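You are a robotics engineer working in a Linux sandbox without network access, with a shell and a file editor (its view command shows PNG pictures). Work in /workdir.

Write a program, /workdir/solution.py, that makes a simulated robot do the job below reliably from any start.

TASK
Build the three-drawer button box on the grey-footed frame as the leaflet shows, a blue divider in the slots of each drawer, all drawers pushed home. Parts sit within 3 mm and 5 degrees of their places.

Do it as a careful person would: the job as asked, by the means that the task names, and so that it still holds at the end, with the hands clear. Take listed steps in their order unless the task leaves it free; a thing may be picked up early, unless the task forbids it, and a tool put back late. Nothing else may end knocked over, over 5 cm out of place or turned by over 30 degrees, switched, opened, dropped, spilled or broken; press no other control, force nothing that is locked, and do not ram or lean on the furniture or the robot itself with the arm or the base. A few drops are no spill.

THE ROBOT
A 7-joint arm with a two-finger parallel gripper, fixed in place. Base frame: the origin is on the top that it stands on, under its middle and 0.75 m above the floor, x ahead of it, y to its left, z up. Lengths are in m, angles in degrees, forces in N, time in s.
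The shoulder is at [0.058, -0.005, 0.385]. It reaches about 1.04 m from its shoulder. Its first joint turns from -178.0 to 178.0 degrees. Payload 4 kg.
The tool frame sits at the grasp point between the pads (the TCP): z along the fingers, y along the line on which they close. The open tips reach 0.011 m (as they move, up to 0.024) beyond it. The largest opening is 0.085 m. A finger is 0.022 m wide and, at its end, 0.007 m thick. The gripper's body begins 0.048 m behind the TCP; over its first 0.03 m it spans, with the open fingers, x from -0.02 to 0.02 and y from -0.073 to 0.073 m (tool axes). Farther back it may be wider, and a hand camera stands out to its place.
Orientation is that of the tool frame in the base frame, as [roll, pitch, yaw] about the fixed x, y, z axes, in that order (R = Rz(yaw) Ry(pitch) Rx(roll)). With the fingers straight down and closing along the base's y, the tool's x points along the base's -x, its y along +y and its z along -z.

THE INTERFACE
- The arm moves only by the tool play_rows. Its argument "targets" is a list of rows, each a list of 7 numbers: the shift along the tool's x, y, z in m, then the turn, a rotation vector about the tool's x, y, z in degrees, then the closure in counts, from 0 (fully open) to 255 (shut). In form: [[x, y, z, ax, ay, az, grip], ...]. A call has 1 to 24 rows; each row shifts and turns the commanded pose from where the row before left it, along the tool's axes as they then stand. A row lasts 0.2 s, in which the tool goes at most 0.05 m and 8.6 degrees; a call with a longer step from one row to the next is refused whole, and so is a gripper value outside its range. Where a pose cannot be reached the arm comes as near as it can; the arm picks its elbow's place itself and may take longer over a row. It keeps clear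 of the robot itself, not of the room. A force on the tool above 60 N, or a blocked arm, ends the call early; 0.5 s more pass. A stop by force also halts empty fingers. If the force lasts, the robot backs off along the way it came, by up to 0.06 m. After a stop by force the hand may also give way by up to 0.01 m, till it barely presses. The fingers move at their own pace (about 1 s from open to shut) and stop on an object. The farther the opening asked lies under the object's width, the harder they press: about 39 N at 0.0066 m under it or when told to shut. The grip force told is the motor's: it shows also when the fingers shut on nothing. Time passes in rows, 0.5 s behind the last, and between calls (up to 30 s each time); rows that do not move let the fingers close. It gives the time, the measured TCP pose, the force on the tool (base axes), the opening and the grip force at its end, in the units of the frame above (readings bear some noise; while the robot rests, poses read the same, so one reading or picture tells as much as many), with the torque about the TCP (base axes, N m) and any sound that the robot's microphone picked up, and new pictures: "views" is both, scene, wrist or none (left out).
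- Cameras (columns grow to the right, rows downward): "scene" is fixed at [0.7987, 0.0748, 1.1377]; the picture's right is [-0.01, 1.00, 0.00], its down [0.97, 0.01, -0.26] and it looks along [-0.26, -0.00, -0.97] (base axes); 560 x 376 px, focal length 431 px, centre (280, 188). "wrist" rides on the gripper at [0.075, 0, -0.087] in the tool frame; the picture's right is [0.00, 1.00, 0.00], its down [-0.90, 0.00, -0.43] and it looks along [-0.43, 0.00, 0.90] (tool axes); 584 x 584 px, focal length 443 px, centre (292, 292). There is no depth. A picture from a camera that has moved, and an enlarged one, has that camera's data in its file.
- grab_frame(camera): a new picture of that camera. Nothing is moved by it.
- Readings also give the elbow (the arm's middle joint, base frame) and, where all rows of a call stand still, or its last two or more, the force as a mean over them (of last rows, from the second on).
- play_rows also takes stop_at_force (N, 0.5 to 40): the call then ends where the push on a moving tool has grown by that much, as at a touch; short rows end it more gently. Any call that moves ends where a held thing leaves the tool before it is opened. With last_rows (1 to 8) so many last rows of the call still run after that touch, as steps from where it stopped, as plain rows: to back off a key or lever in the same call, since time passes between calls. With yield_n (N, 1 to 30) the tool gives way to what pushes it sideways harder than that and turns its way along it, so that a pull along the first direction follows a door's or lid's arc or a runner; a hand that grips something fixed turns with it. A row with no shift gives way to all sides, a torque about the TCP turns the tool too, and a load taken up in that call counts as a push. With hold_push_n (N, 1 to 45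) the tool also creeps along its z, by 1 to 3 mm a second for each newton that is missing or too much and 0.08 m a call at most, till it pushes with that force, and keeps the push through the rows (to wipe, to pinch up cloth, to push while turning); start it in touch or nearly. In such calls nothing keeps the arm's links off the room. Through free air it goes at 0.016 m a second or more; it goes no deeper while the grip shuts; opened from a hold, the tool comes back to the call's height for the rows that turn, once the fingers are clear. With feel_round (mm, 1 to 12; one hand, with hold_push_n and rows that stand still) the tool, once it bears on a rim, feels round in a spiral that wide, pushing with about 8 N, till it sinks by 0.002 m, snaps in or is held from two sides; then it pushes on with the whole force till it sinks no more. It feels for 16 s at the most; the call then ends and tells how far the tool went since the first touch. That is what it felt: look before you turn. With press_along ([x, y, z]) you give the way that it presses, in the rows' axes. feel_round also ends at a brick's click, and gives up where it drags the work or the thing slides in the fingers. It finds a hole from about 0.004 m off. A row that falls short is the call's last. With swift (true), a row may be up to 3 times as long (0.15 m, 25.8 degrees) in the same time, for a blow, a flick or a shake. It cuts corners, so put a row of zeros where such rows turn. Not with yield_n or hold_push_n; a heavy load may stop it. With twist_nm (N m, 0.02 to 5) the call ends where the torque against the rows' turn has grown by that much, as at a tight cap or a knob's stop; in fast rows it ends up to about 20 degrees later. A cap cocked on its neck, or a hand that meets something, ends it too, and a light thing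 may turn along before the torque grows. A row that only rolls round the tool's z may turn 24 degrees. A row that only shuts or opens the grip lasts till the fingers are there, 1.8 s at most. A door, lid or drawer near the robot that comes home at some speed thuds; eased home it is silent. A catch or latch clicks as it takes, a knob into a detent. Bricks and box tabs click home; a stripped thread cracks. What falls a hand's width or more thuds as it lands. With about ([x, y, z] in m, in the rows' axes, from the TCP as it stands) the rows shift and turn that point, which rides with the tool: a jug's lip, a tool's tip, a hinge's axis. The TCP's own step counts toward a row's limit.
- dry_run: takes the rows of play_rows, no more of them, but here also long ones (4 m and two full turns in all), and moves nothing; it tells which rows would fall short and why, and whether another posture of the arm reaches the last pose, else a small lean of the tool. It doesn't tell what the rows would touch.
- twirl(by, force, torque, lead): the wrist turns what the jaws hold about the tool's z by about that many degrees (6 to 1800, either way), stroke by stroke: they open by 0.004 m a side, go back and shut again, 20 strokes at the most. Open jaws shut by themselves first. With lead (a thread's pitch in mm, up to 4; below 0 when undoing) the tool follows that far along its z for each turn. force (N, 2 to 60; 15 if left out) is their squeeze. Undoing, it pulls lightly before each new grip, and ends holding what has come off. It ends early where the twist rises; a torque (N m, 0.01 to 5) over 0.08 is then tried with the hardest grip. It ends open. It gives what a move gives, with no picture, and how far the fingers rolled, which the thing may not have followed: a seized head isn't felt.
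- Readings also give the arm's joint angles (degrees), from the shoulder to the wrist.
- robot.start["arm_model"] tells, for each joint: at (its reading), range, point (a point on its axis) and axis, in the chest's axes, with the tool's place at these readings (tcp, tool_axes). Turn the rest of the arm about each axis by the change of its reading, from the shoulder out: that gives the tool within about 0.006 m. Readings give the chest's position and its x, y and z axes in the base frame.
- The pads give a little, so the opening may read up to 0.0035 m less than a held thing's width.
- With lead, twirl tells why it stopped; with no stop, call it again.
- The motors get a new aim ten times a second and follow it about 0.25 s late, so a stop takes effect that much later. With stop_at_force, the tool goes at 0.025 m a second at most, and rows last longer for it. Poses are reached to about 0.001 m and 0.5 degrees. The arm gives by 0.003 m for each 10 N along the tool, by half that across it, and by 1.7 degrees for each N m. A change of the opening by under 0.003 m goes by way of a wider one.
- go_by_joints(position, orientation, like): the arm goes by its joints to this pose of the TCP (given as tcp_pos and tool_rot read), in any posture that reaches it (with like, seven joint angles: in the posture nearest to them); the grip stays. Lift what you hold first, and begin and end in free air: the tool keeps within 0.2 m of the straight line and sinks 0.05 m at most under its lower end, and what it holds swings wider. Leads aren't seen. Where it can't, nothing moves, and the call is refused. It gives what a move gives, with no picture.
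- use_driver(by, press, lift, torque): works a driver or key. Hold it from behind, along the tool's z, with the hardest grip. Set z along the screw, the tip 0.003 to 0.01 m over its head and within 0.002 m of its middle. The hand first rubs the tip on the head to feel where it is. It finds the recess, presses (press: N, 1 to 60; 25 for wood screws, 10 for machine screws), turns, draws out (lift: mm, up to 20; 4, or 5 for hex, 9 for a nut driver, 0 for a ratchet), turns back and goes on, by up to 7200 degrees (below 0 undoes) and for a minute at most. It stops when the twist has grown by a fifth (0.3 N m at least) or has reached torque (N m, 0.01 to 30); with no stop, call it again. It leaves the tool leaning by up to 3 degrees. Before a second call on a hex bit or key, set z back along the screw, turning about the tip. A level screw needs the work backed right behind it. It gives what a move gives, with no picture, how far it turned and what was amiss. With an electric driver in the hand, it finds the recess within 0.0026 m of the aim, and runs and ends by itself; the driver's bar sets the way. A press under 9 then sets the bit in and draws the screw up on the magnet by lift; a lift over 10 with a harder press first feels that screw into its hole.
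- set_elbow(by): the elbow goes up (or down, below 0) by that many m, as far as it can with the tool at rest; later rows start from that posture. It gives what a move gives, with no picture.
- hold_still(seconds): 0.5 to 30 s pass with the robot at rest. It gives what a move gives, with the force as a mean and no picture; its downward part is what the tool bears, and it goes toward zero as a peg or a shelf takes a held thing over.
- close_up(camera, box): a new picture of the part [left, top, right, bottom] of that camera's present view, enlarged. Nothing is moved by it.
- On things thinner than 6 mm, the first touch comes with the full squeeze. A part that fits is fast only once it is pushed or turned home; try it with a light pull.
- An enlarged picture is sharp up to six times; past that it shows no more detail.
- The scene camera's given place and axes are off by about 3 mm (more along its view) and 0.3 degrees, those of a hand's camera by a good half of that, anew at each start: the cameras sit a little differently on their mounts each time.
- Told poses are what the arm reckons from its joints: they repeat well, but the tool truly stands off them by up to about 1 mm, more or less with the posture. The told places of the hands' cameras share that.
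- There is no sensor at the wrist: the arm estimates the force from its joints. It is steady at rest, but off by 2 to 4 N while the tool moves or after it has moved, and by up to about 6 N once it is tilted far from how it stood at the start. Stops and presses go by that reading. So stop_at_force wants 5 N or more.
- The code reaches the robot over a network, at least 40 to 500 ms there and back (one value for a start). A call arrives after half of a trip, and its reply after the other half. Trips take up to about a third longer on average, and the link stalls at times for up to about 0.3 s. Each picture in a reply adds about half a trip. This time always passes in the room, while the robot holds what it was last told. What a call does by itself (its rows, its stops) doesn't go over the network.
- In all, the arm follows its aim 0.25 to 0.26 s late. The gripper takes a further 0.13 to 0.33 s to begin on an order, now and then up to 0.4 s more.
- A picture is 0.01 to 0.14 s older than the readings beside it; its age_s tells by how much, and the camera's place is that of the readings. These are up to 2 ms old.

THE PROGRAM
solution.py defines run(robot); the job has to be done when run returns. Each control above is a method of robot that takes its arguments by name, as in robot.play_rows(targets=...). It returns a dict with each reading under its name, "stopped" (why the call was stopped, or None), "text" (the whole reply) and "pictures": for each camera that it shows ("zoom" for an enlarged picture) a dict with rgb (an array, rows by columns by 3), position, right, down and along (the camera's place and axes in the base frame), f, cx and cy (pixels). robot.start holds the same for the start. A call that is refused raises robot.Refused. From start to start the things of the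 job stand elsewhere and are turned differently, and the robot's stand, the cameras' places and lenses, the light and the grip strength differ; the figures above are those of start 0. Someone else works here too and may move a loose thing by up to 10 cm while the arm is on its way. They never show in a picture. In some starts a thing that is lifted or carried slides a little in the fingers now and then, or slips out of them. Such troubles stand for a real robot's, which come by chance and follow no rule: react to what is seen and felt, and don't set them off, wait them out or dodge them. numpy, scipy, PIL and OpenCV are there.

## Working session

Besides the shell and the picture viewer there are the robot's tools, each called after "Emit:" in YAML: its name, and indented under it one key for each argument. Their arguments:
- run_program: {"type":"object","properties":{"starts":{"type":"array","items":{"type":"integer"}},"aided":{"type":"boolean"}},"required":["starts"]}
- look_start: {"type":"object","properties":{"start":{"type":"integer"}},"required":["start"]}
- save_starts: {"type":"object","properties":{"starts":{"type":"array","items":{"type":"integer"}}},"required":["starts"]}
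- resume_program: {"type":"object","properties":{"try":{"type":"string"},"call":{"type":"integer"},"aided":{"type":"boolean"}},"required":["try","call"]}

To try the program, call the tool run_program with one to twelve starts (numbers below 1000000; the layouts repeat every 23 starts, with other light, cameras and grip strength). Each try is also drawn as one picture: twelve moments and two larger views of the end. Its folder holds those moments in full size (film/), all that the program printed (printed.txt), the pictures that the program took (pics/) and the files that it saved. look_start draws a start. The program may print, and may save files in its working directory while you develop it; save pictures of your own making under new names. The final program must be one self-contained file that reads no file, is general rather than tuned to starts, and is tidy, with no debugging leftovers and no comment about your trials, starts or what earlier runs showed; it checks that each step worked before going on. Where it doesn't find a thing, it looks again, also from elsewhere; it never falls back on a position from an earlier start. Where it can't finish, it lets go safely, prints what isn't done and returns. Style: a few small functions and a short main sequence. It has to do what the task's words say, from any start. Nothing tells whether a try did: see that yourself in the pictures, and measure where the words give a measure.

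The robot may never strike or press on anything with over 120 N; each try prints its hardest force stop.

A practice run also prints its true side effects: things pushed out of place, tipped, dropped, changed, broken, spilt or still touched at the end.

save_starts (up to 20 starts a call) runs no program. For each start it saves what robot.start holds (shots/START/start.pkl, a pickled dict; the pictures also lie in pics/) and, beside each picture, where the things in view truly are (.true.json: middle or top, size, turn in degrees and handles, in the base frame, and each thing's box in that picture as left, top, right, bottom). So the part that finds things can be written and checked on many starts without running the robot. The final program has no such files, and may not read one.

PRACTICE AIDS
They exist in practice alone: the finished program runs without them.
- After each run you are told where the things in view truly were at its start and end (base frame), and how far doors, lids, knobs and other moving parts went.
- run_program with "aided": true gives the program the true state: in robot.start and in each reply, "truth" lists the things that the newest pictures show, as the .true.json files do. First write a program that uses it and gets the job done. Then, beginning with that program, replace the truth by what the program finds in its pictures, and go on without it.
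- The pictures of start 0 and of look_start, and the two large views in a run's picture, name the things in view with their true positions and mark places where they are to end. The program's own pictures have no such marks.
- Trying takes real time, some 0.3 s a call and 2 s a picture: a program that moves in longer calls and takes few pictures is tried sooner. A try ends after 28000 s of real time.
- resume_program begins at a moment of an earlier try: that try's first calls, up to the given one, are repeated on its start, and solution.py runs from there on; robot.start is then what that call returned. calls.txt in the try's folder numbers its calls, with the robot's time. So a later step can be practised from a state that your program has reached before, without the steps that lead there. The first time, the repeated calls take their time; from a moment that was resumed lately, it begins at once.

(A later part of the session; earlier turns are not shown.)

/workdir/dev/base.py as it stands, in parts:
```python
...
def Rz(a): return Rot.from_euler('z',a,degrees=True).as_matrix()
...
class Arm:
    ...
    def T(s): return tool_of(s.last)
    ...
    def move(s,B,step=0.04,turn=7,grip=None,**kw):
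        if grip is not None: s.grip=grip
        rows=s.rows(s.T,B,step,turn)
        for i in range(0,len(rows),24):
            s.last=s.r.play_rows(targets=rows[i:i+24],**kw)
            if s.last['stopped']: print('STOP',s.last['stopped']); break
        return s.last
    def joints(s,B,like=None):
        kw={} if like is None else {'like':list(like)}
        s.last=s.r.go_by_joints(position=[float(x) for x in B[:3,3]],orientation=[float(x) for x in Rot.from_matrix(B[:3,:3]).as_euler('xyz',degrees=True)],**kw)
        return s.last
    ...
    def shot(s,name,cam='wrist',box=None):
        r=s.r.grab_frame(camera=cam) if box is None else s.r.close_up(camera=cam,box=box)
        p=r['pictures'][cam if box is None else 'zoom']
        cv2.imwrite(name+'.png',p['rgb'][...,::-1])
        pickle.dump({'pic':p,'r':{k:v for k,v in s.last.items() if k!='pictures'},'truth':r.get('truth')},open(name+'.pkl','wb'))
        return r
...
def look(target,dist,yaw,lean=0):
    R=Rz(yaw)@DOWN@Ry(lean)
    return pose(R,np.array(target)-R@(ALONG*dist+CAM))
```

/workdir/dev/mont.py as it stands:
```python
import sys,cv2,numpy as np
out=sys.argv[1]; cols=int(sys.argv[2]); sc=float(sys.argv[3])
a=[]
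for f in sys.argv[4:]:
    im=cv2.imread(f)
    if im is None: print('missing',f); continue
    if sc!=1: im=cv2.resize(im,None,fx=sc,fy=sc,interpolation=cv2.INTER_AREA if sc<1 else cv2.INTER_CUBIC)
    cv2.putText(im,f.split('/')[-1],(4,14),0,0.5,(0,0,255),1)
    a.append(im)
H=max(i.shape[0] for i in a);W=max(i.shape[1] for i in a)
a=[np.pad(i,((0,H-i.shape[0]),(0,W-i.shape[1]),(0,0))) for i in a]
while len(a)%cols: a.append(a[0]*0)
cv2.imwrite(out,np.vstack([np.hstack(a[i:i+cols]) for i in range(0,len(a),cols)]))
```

View /workdir/dev/a.png

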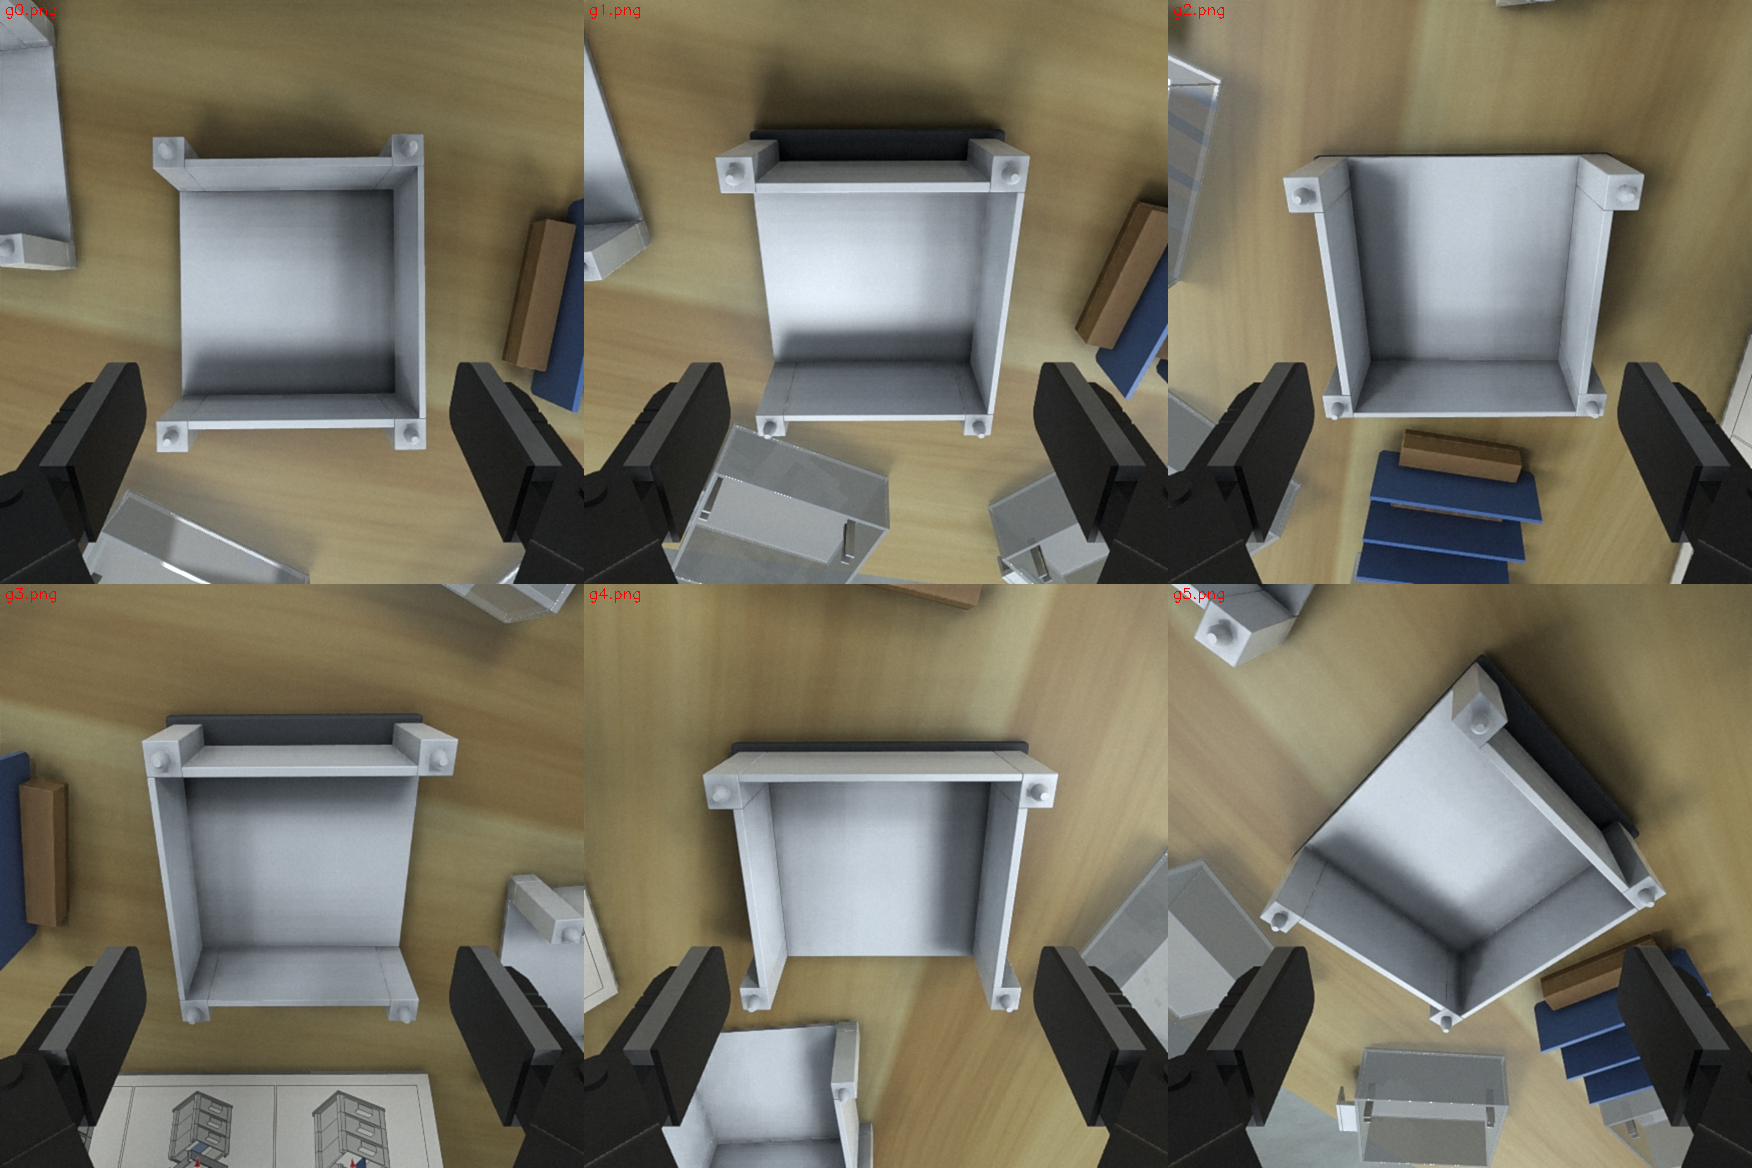

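View /workdir/dev/b.png

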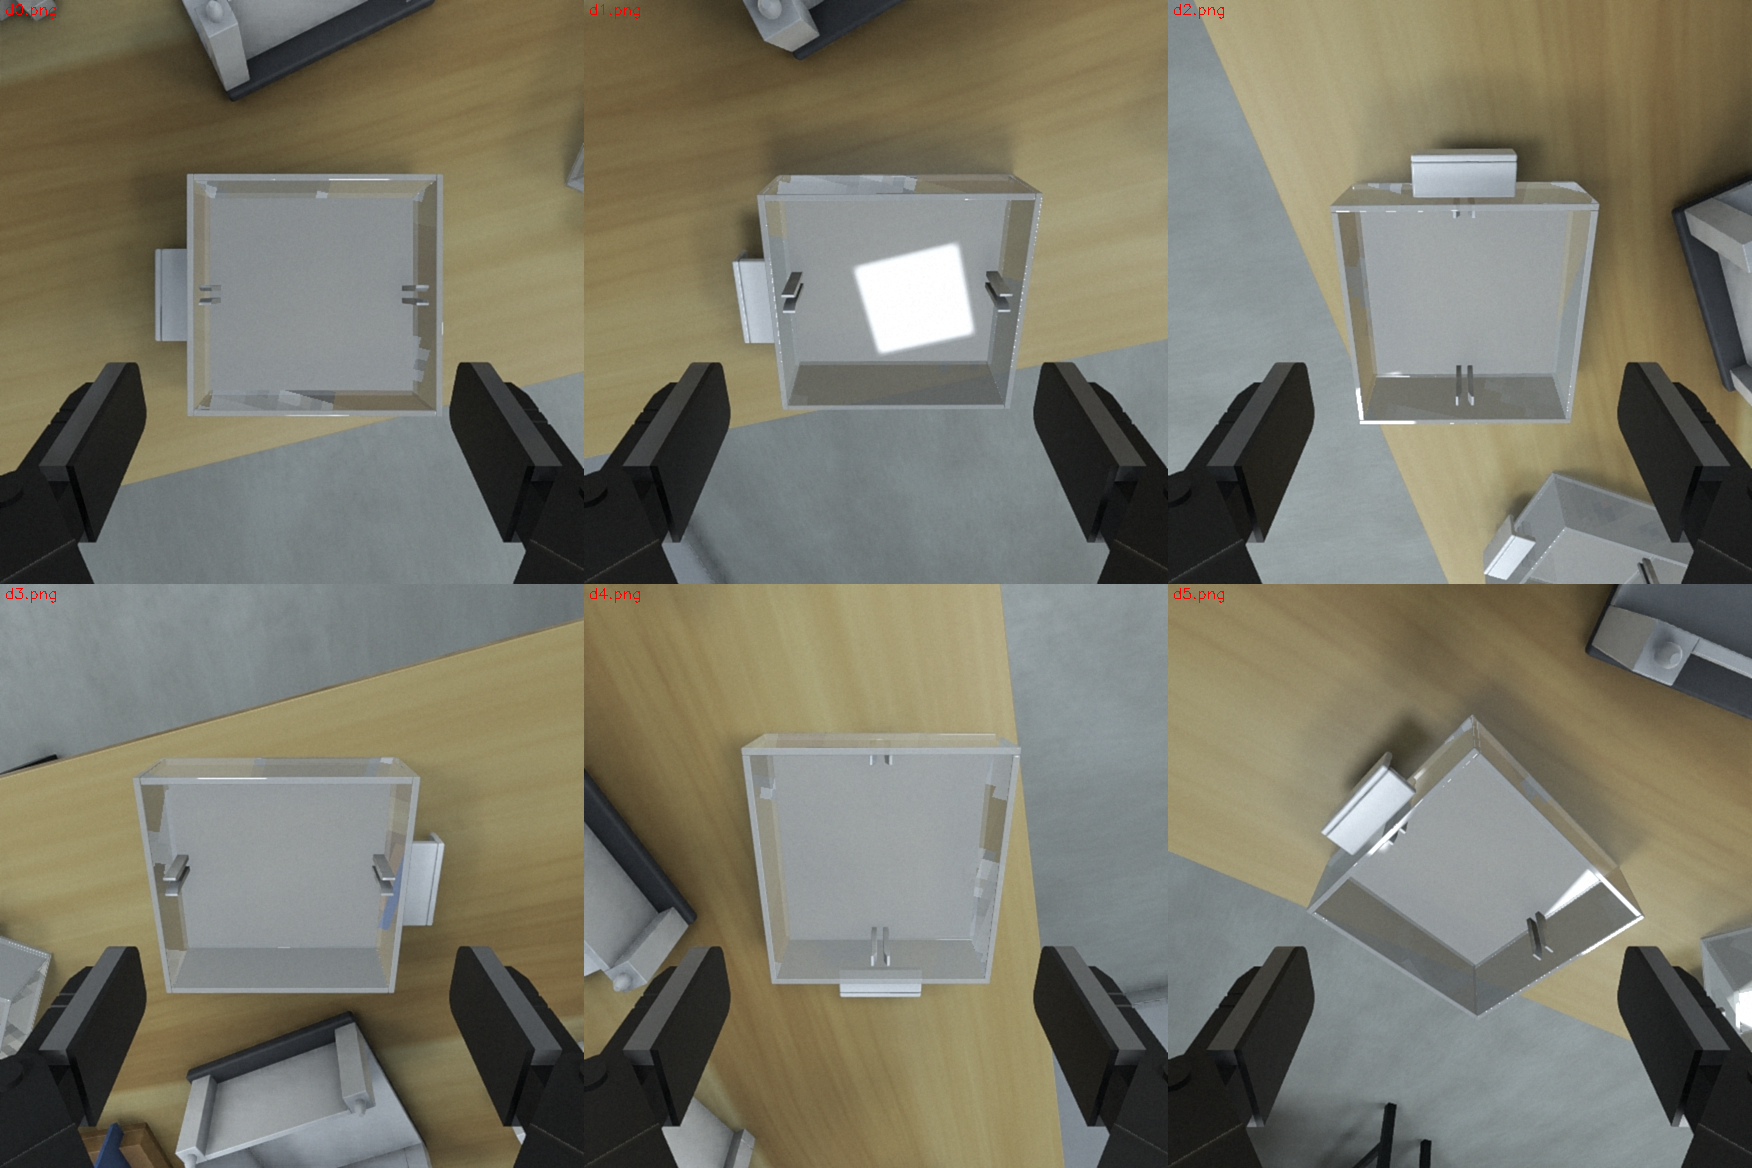

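View /workdir/dev/c.png

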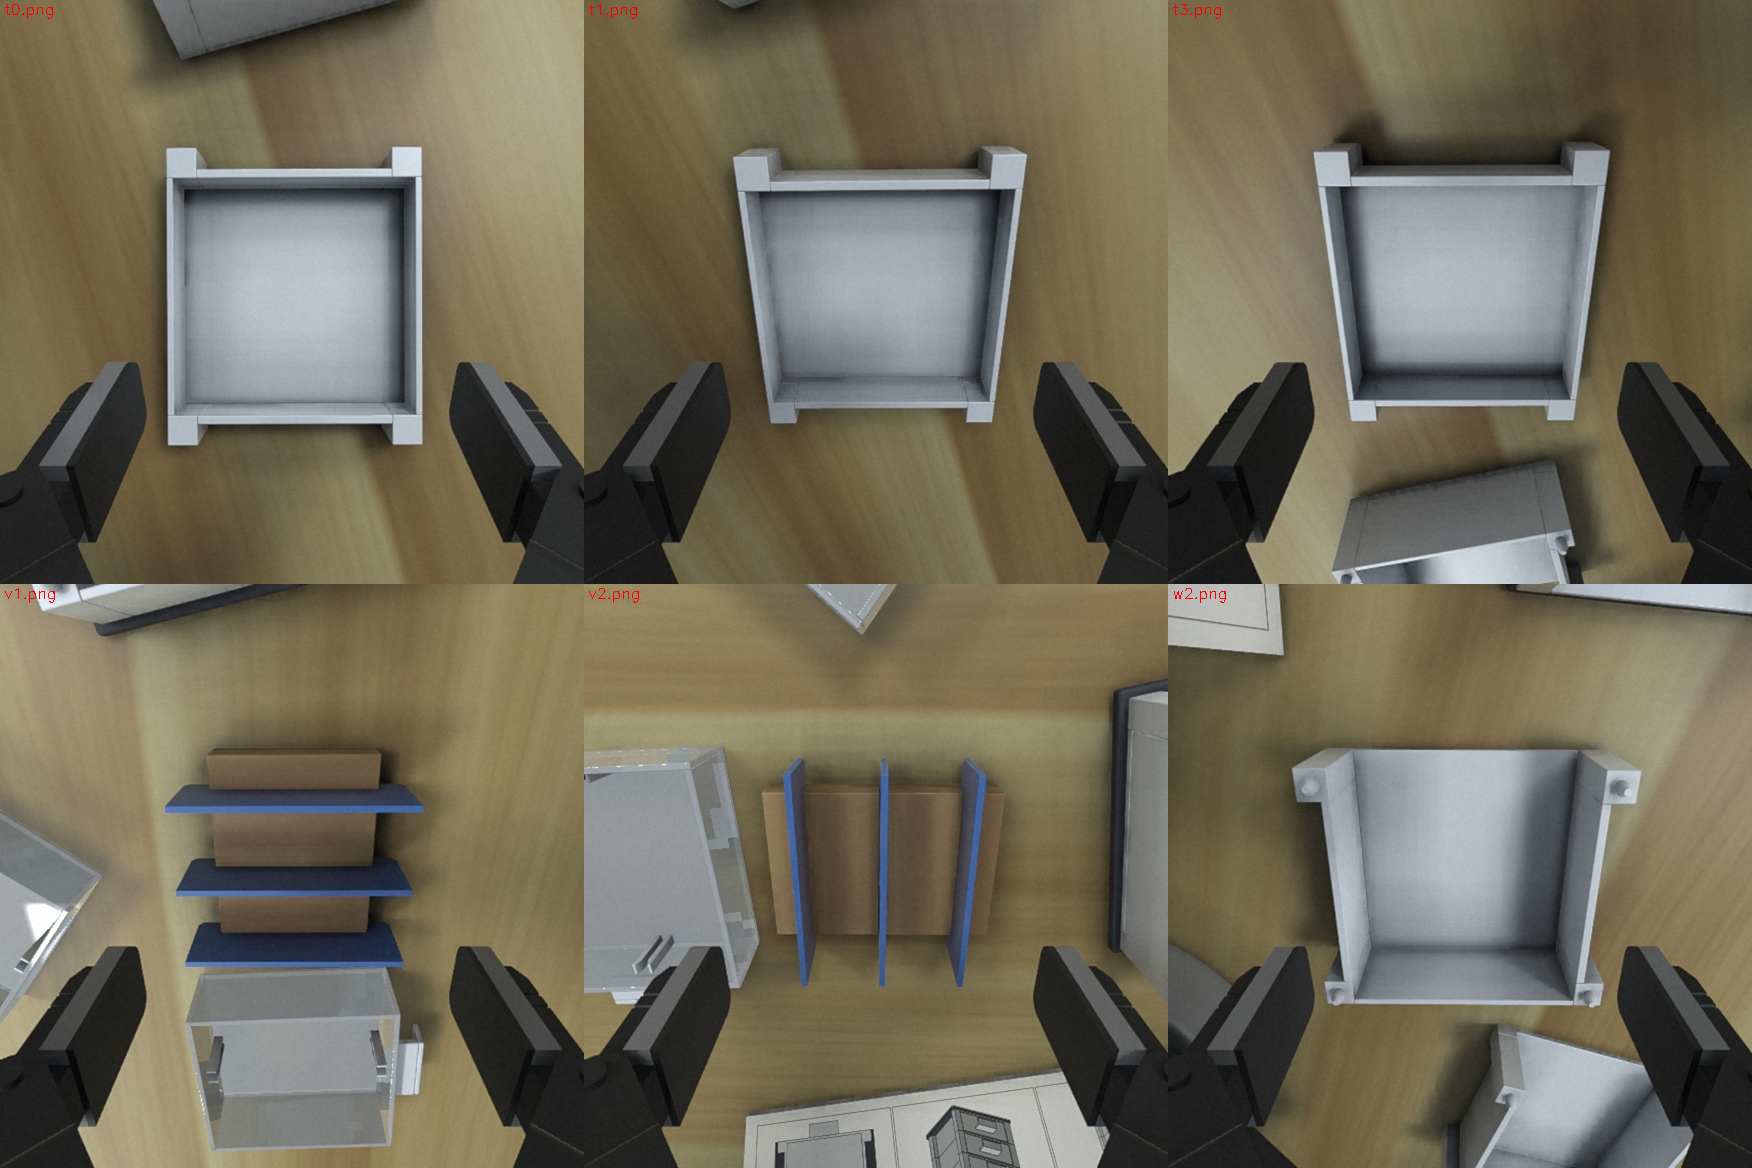

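```bash
cd /workdir; cat > dev/e2.py <<'E'
def proj(p,X):
    d=np.array(X)-p['position']; z=d@p['along']
    return p['cx']+p['f']*(d@p['right'])/z, p['cy']+p['f']*(d@p['down'])/z
def run(robot):
    a=Arm(robot)
    tr=robot.start['truth']
    def view(name,t,dist,yaw,lean,zooms=(),half=60):
        B=look(t,dist,yaw,lean)
        try:
            up=a.T.copy(); up[2,3]=max(up[2,3],0.2); a.move(up)
            hi=B.copy(); hi[2,3]=max(0.2,B[2,3])
            a.joints(hi); a.move(B)
        except robot.Refused as e:
            print(name,'refused',e); return
        print(name,a.last['tcp_pos'],np.round(B[:3,3],4),a.last['tool_rot'],a.last['joint angles'])
        p=a.shot(name)['pictures']['wrist']
        for i,X in enumerate(zooms):
            u,v=proj(p,X); u=min(max(u,half),584-half); v=min(max(v,half),584-half)
            a.shot(f'{name}_{i}',box=[int(u-half),int(v-half),int(u+half),int(v+half)])
    def loc(g,x): return np.array([*g['centre'][:2],0])+Rz(g['yaw'])@np.array(x)
    g=tr[6]; c=g['centre']
    S=[loc(g,[0,-0.05,0.025]),loc(g,[0,0.06,0.025])]
    view('d6',c,0.17,g['yaw']+90,0,S)
    view('d7',c,0.17,g['yaw']+270,-10,S)
    view('d8',c,0.17,g['yaw']+0,-10,S)
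    view('d9',c,0.22,g['yaw']+180,-40,S)
    g=tr[0]; c=g['centre']
    S=[loc(g,[0.063,-0.053,0.06]),loc(g,[-0.063,0.053,0.06])]
    view('g6',c,0.25,g['yaw']+90,-35,S,40)
    view('g7',c,0.25,g['yaw']+0,-35,S,40)
    g=tr[7]; c=g['centre']
    view('v5',c,0.22,g['yaw']+0,-30,[c],120)
    c=[0.29,0.372,0.133]
    view('l0',c,0.36,57+90+180,-25,[])
    for i,b in enumerate([[0,100,300,400],[284,100,584,400]]): a.shot(f'l0_{i}',box=b)
E
cat dev/base.py dev/e2.py > solution.py
```

```text
(no output)
```

Emit:
run_program:
  starts: [0]
  aided: true

```text
start 0: the program ran to its end; ended at 70 s after 47 calls; force stops 0; side effects: button box leaflet is still touched; picture: runs/006_start0/film.png
truly, at the start (base frame, m): grey-footed drawer frame middle [0.453, 0.131, 0.033], turned -33.0 degrees; white drawer frame middle [0.282, 0.015, 0.029], turned 152.0 degrees; white drawer frame middle [0.251, -0.193, 0.029], turned 133.0 degrees; white top tray middle [0.077, -0.293, 0.013], turned -152.0 degrees; frosted drawer middle [0.649, 0.378, 0.022], turned -132.0 degrees; blue divider middle [0.535, 0.25, 0.025], turned 45.0 degrees; frosted drawer middle [0.565, -0.033, 0.022], turned -59.0 degrees; blue divider middle [0.564, 0.278, 0.025], turned 45.0 degrees; frosted drawer middle [0.709, 0.15, 0.022], turned 7.0 degrees; blue divider middle [0.592, 0.306, 0.025], turned 45.0 degrees
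truly, at the end (base frame, m): grey-footed drawer frame middle [0.413, 0.217, 0.033], turned -36.0 degrees; white drawer frame middle [0.282, 0.015, 0.029], turned 152.0 degrees; white drawer frame middle [0.251, -0.193, 0.029], turned 133.0 degrees; white top tray middle [0.077, -0.293, 0.013], turned -152.0 degrees; frosted drawer middle [0.649, 0.378, 0.022], turned -132.0 degrees; blue divider middle [0.535, 0.25, 0.025], turned 45.0 degrees; frosted drawer middle [0.565, -0.033, 0.022], turned -59.0 degrees; blue divider middle [0.564, 0.278, 0.025], turned 45.0 degrees; frosted drawer middle [0.709, 0.15, 0.022], turned 7.0 degrees; blue divider middle [0.592, 0.306, 0.025], turned 45.0 degrees; leaflet middle [0.227, 0.394, 0.133], turned 55.0 degrees
d6 [0.5659, -0.033, 0.0894] [ 0.5666 -0.032   0.0885] [179.8, -0.1, -149.0] [1.3, 50.4, 8.4, 94.1, -11.1, 36.6, -135.9]
d7 [0.5733, -0.028, 0.0879] [ 0.5733 -0.028   0.0878] [-179.8, 10.3, 31.3] [-13.2, 58.7, -24.4, 80.8, 31.0, 56.9, 9.2]
d8 [0.561, -0.0237, 0.0891] [ 0.56   -0.0247  0.0878] [-179.9, 10.0, 120.9] [-16.3, 53.3, -30.2, 100.2, 56.4, 40.2, 71.7]
d9 [0.6108, -0.1067, 0.0951] [ 0.6097 -0.1074  0.0949] [-179.9, 40.1, -58.8] [-26.8, 83.0, -18.0, 28.6, -6.5, 101.0, -39.0]
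g6 [0.3955, 0.0414, 0.1275] [0.3952 0.0419 0.128 ] [179.9, 34.9, -122.9] [-62.2, 61.1, -55.7, 140.2, -52.1, -14.8, -43.1]
g7 [0.3631, 0.1883, 0.127] [0.3639 0.1888 0.128 ] [179.8, 35.3, 146.7] [47.6, 45.3, -19.0, 129.7, 81.1, 49.4, 7.1]
v5 [0.5121, 0.2261, 0.1117] [0.5125 0.2265 0.1119] [-180.0, 30.1, -134.9] [-8.7, 53.0, -39.4, 122.2, 136.8, 20.4, 79.4]
STOP stopped in row 2: the arm was blocked; the commanded pose is now the measured one
l0 [0.2754, 0.4448, 0.2168] [0.145  0.4662 0.315 ] [-176.3, 4.3, 167.6] [93.1, 43.8, 44.2, 90.5, 152.7, -60.3, -55.3]
```

```bash
cd /workdir; R=runs/006_start0; cat $R/calls.txt | cut -c1-150; python3 dev/mont.py dev/a.png 3 0.9 $R/d6*.png $R/d7*.png ;  python3 dev/mont.py dev/b.png 3 0.9 $R/d8*.png $R/d9*.png; python3 dev/mont.py dev/c.png 4 0.75 $R/g6*.png $R/v5.png $R/g7*.png $R/v5_0.png
```

```text
1 1.3 s play_rows
2 3.5 s go_by_joints
3 4.7 s play_rows
4 4.8 s grab_frame
5 5.0 s close_up
6 5.1 s close_up
7 6.5 s play_rows
8 14.8 s go_by_joints
9 16.1 s play_rows
10 16.2 s grab_frame
11 16.3 s close_up
12 16.5 s close_up
13 17.7 s play_rows
14 22.0 s go_by_joints
15 23.2 s play_rows
16 23.3 s grab_frame
17 23.5 s close_up
18 23.7 s close_up
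19 24.9 s play_rows
20 32.0 s go_by_joints
21 33.2 s play_rows
22 33.3 s grab_frame
23 33.4 s close_up
24 33.6 s close_up
25 34.9 s play_rows
26 40.6 s go_by_joints
27 41.8 s play_rows
28 41.9 s grab_frame
29 42.1 s close_up
30 42.3 s close_up
31 43.5 s play_rows
32 50.5 s go_by_joints
33 51.5 s play_rows
34 51.6 s grab_frame
35 51.8 s close_up
36 52.0 s close_up
37 53.0 s play_rows
38 56.7 s go_by_joints
39 57.9 s play_rows
40 58.0 s grab_frame
41 58.2 s close_up
42 59.6 s play_rows
43 67.1 s go_by_joints
44 69.1 s play_rows
45 69.2 s grab_frame
46 69.4 s close_up
47 69.5 s close_up
```

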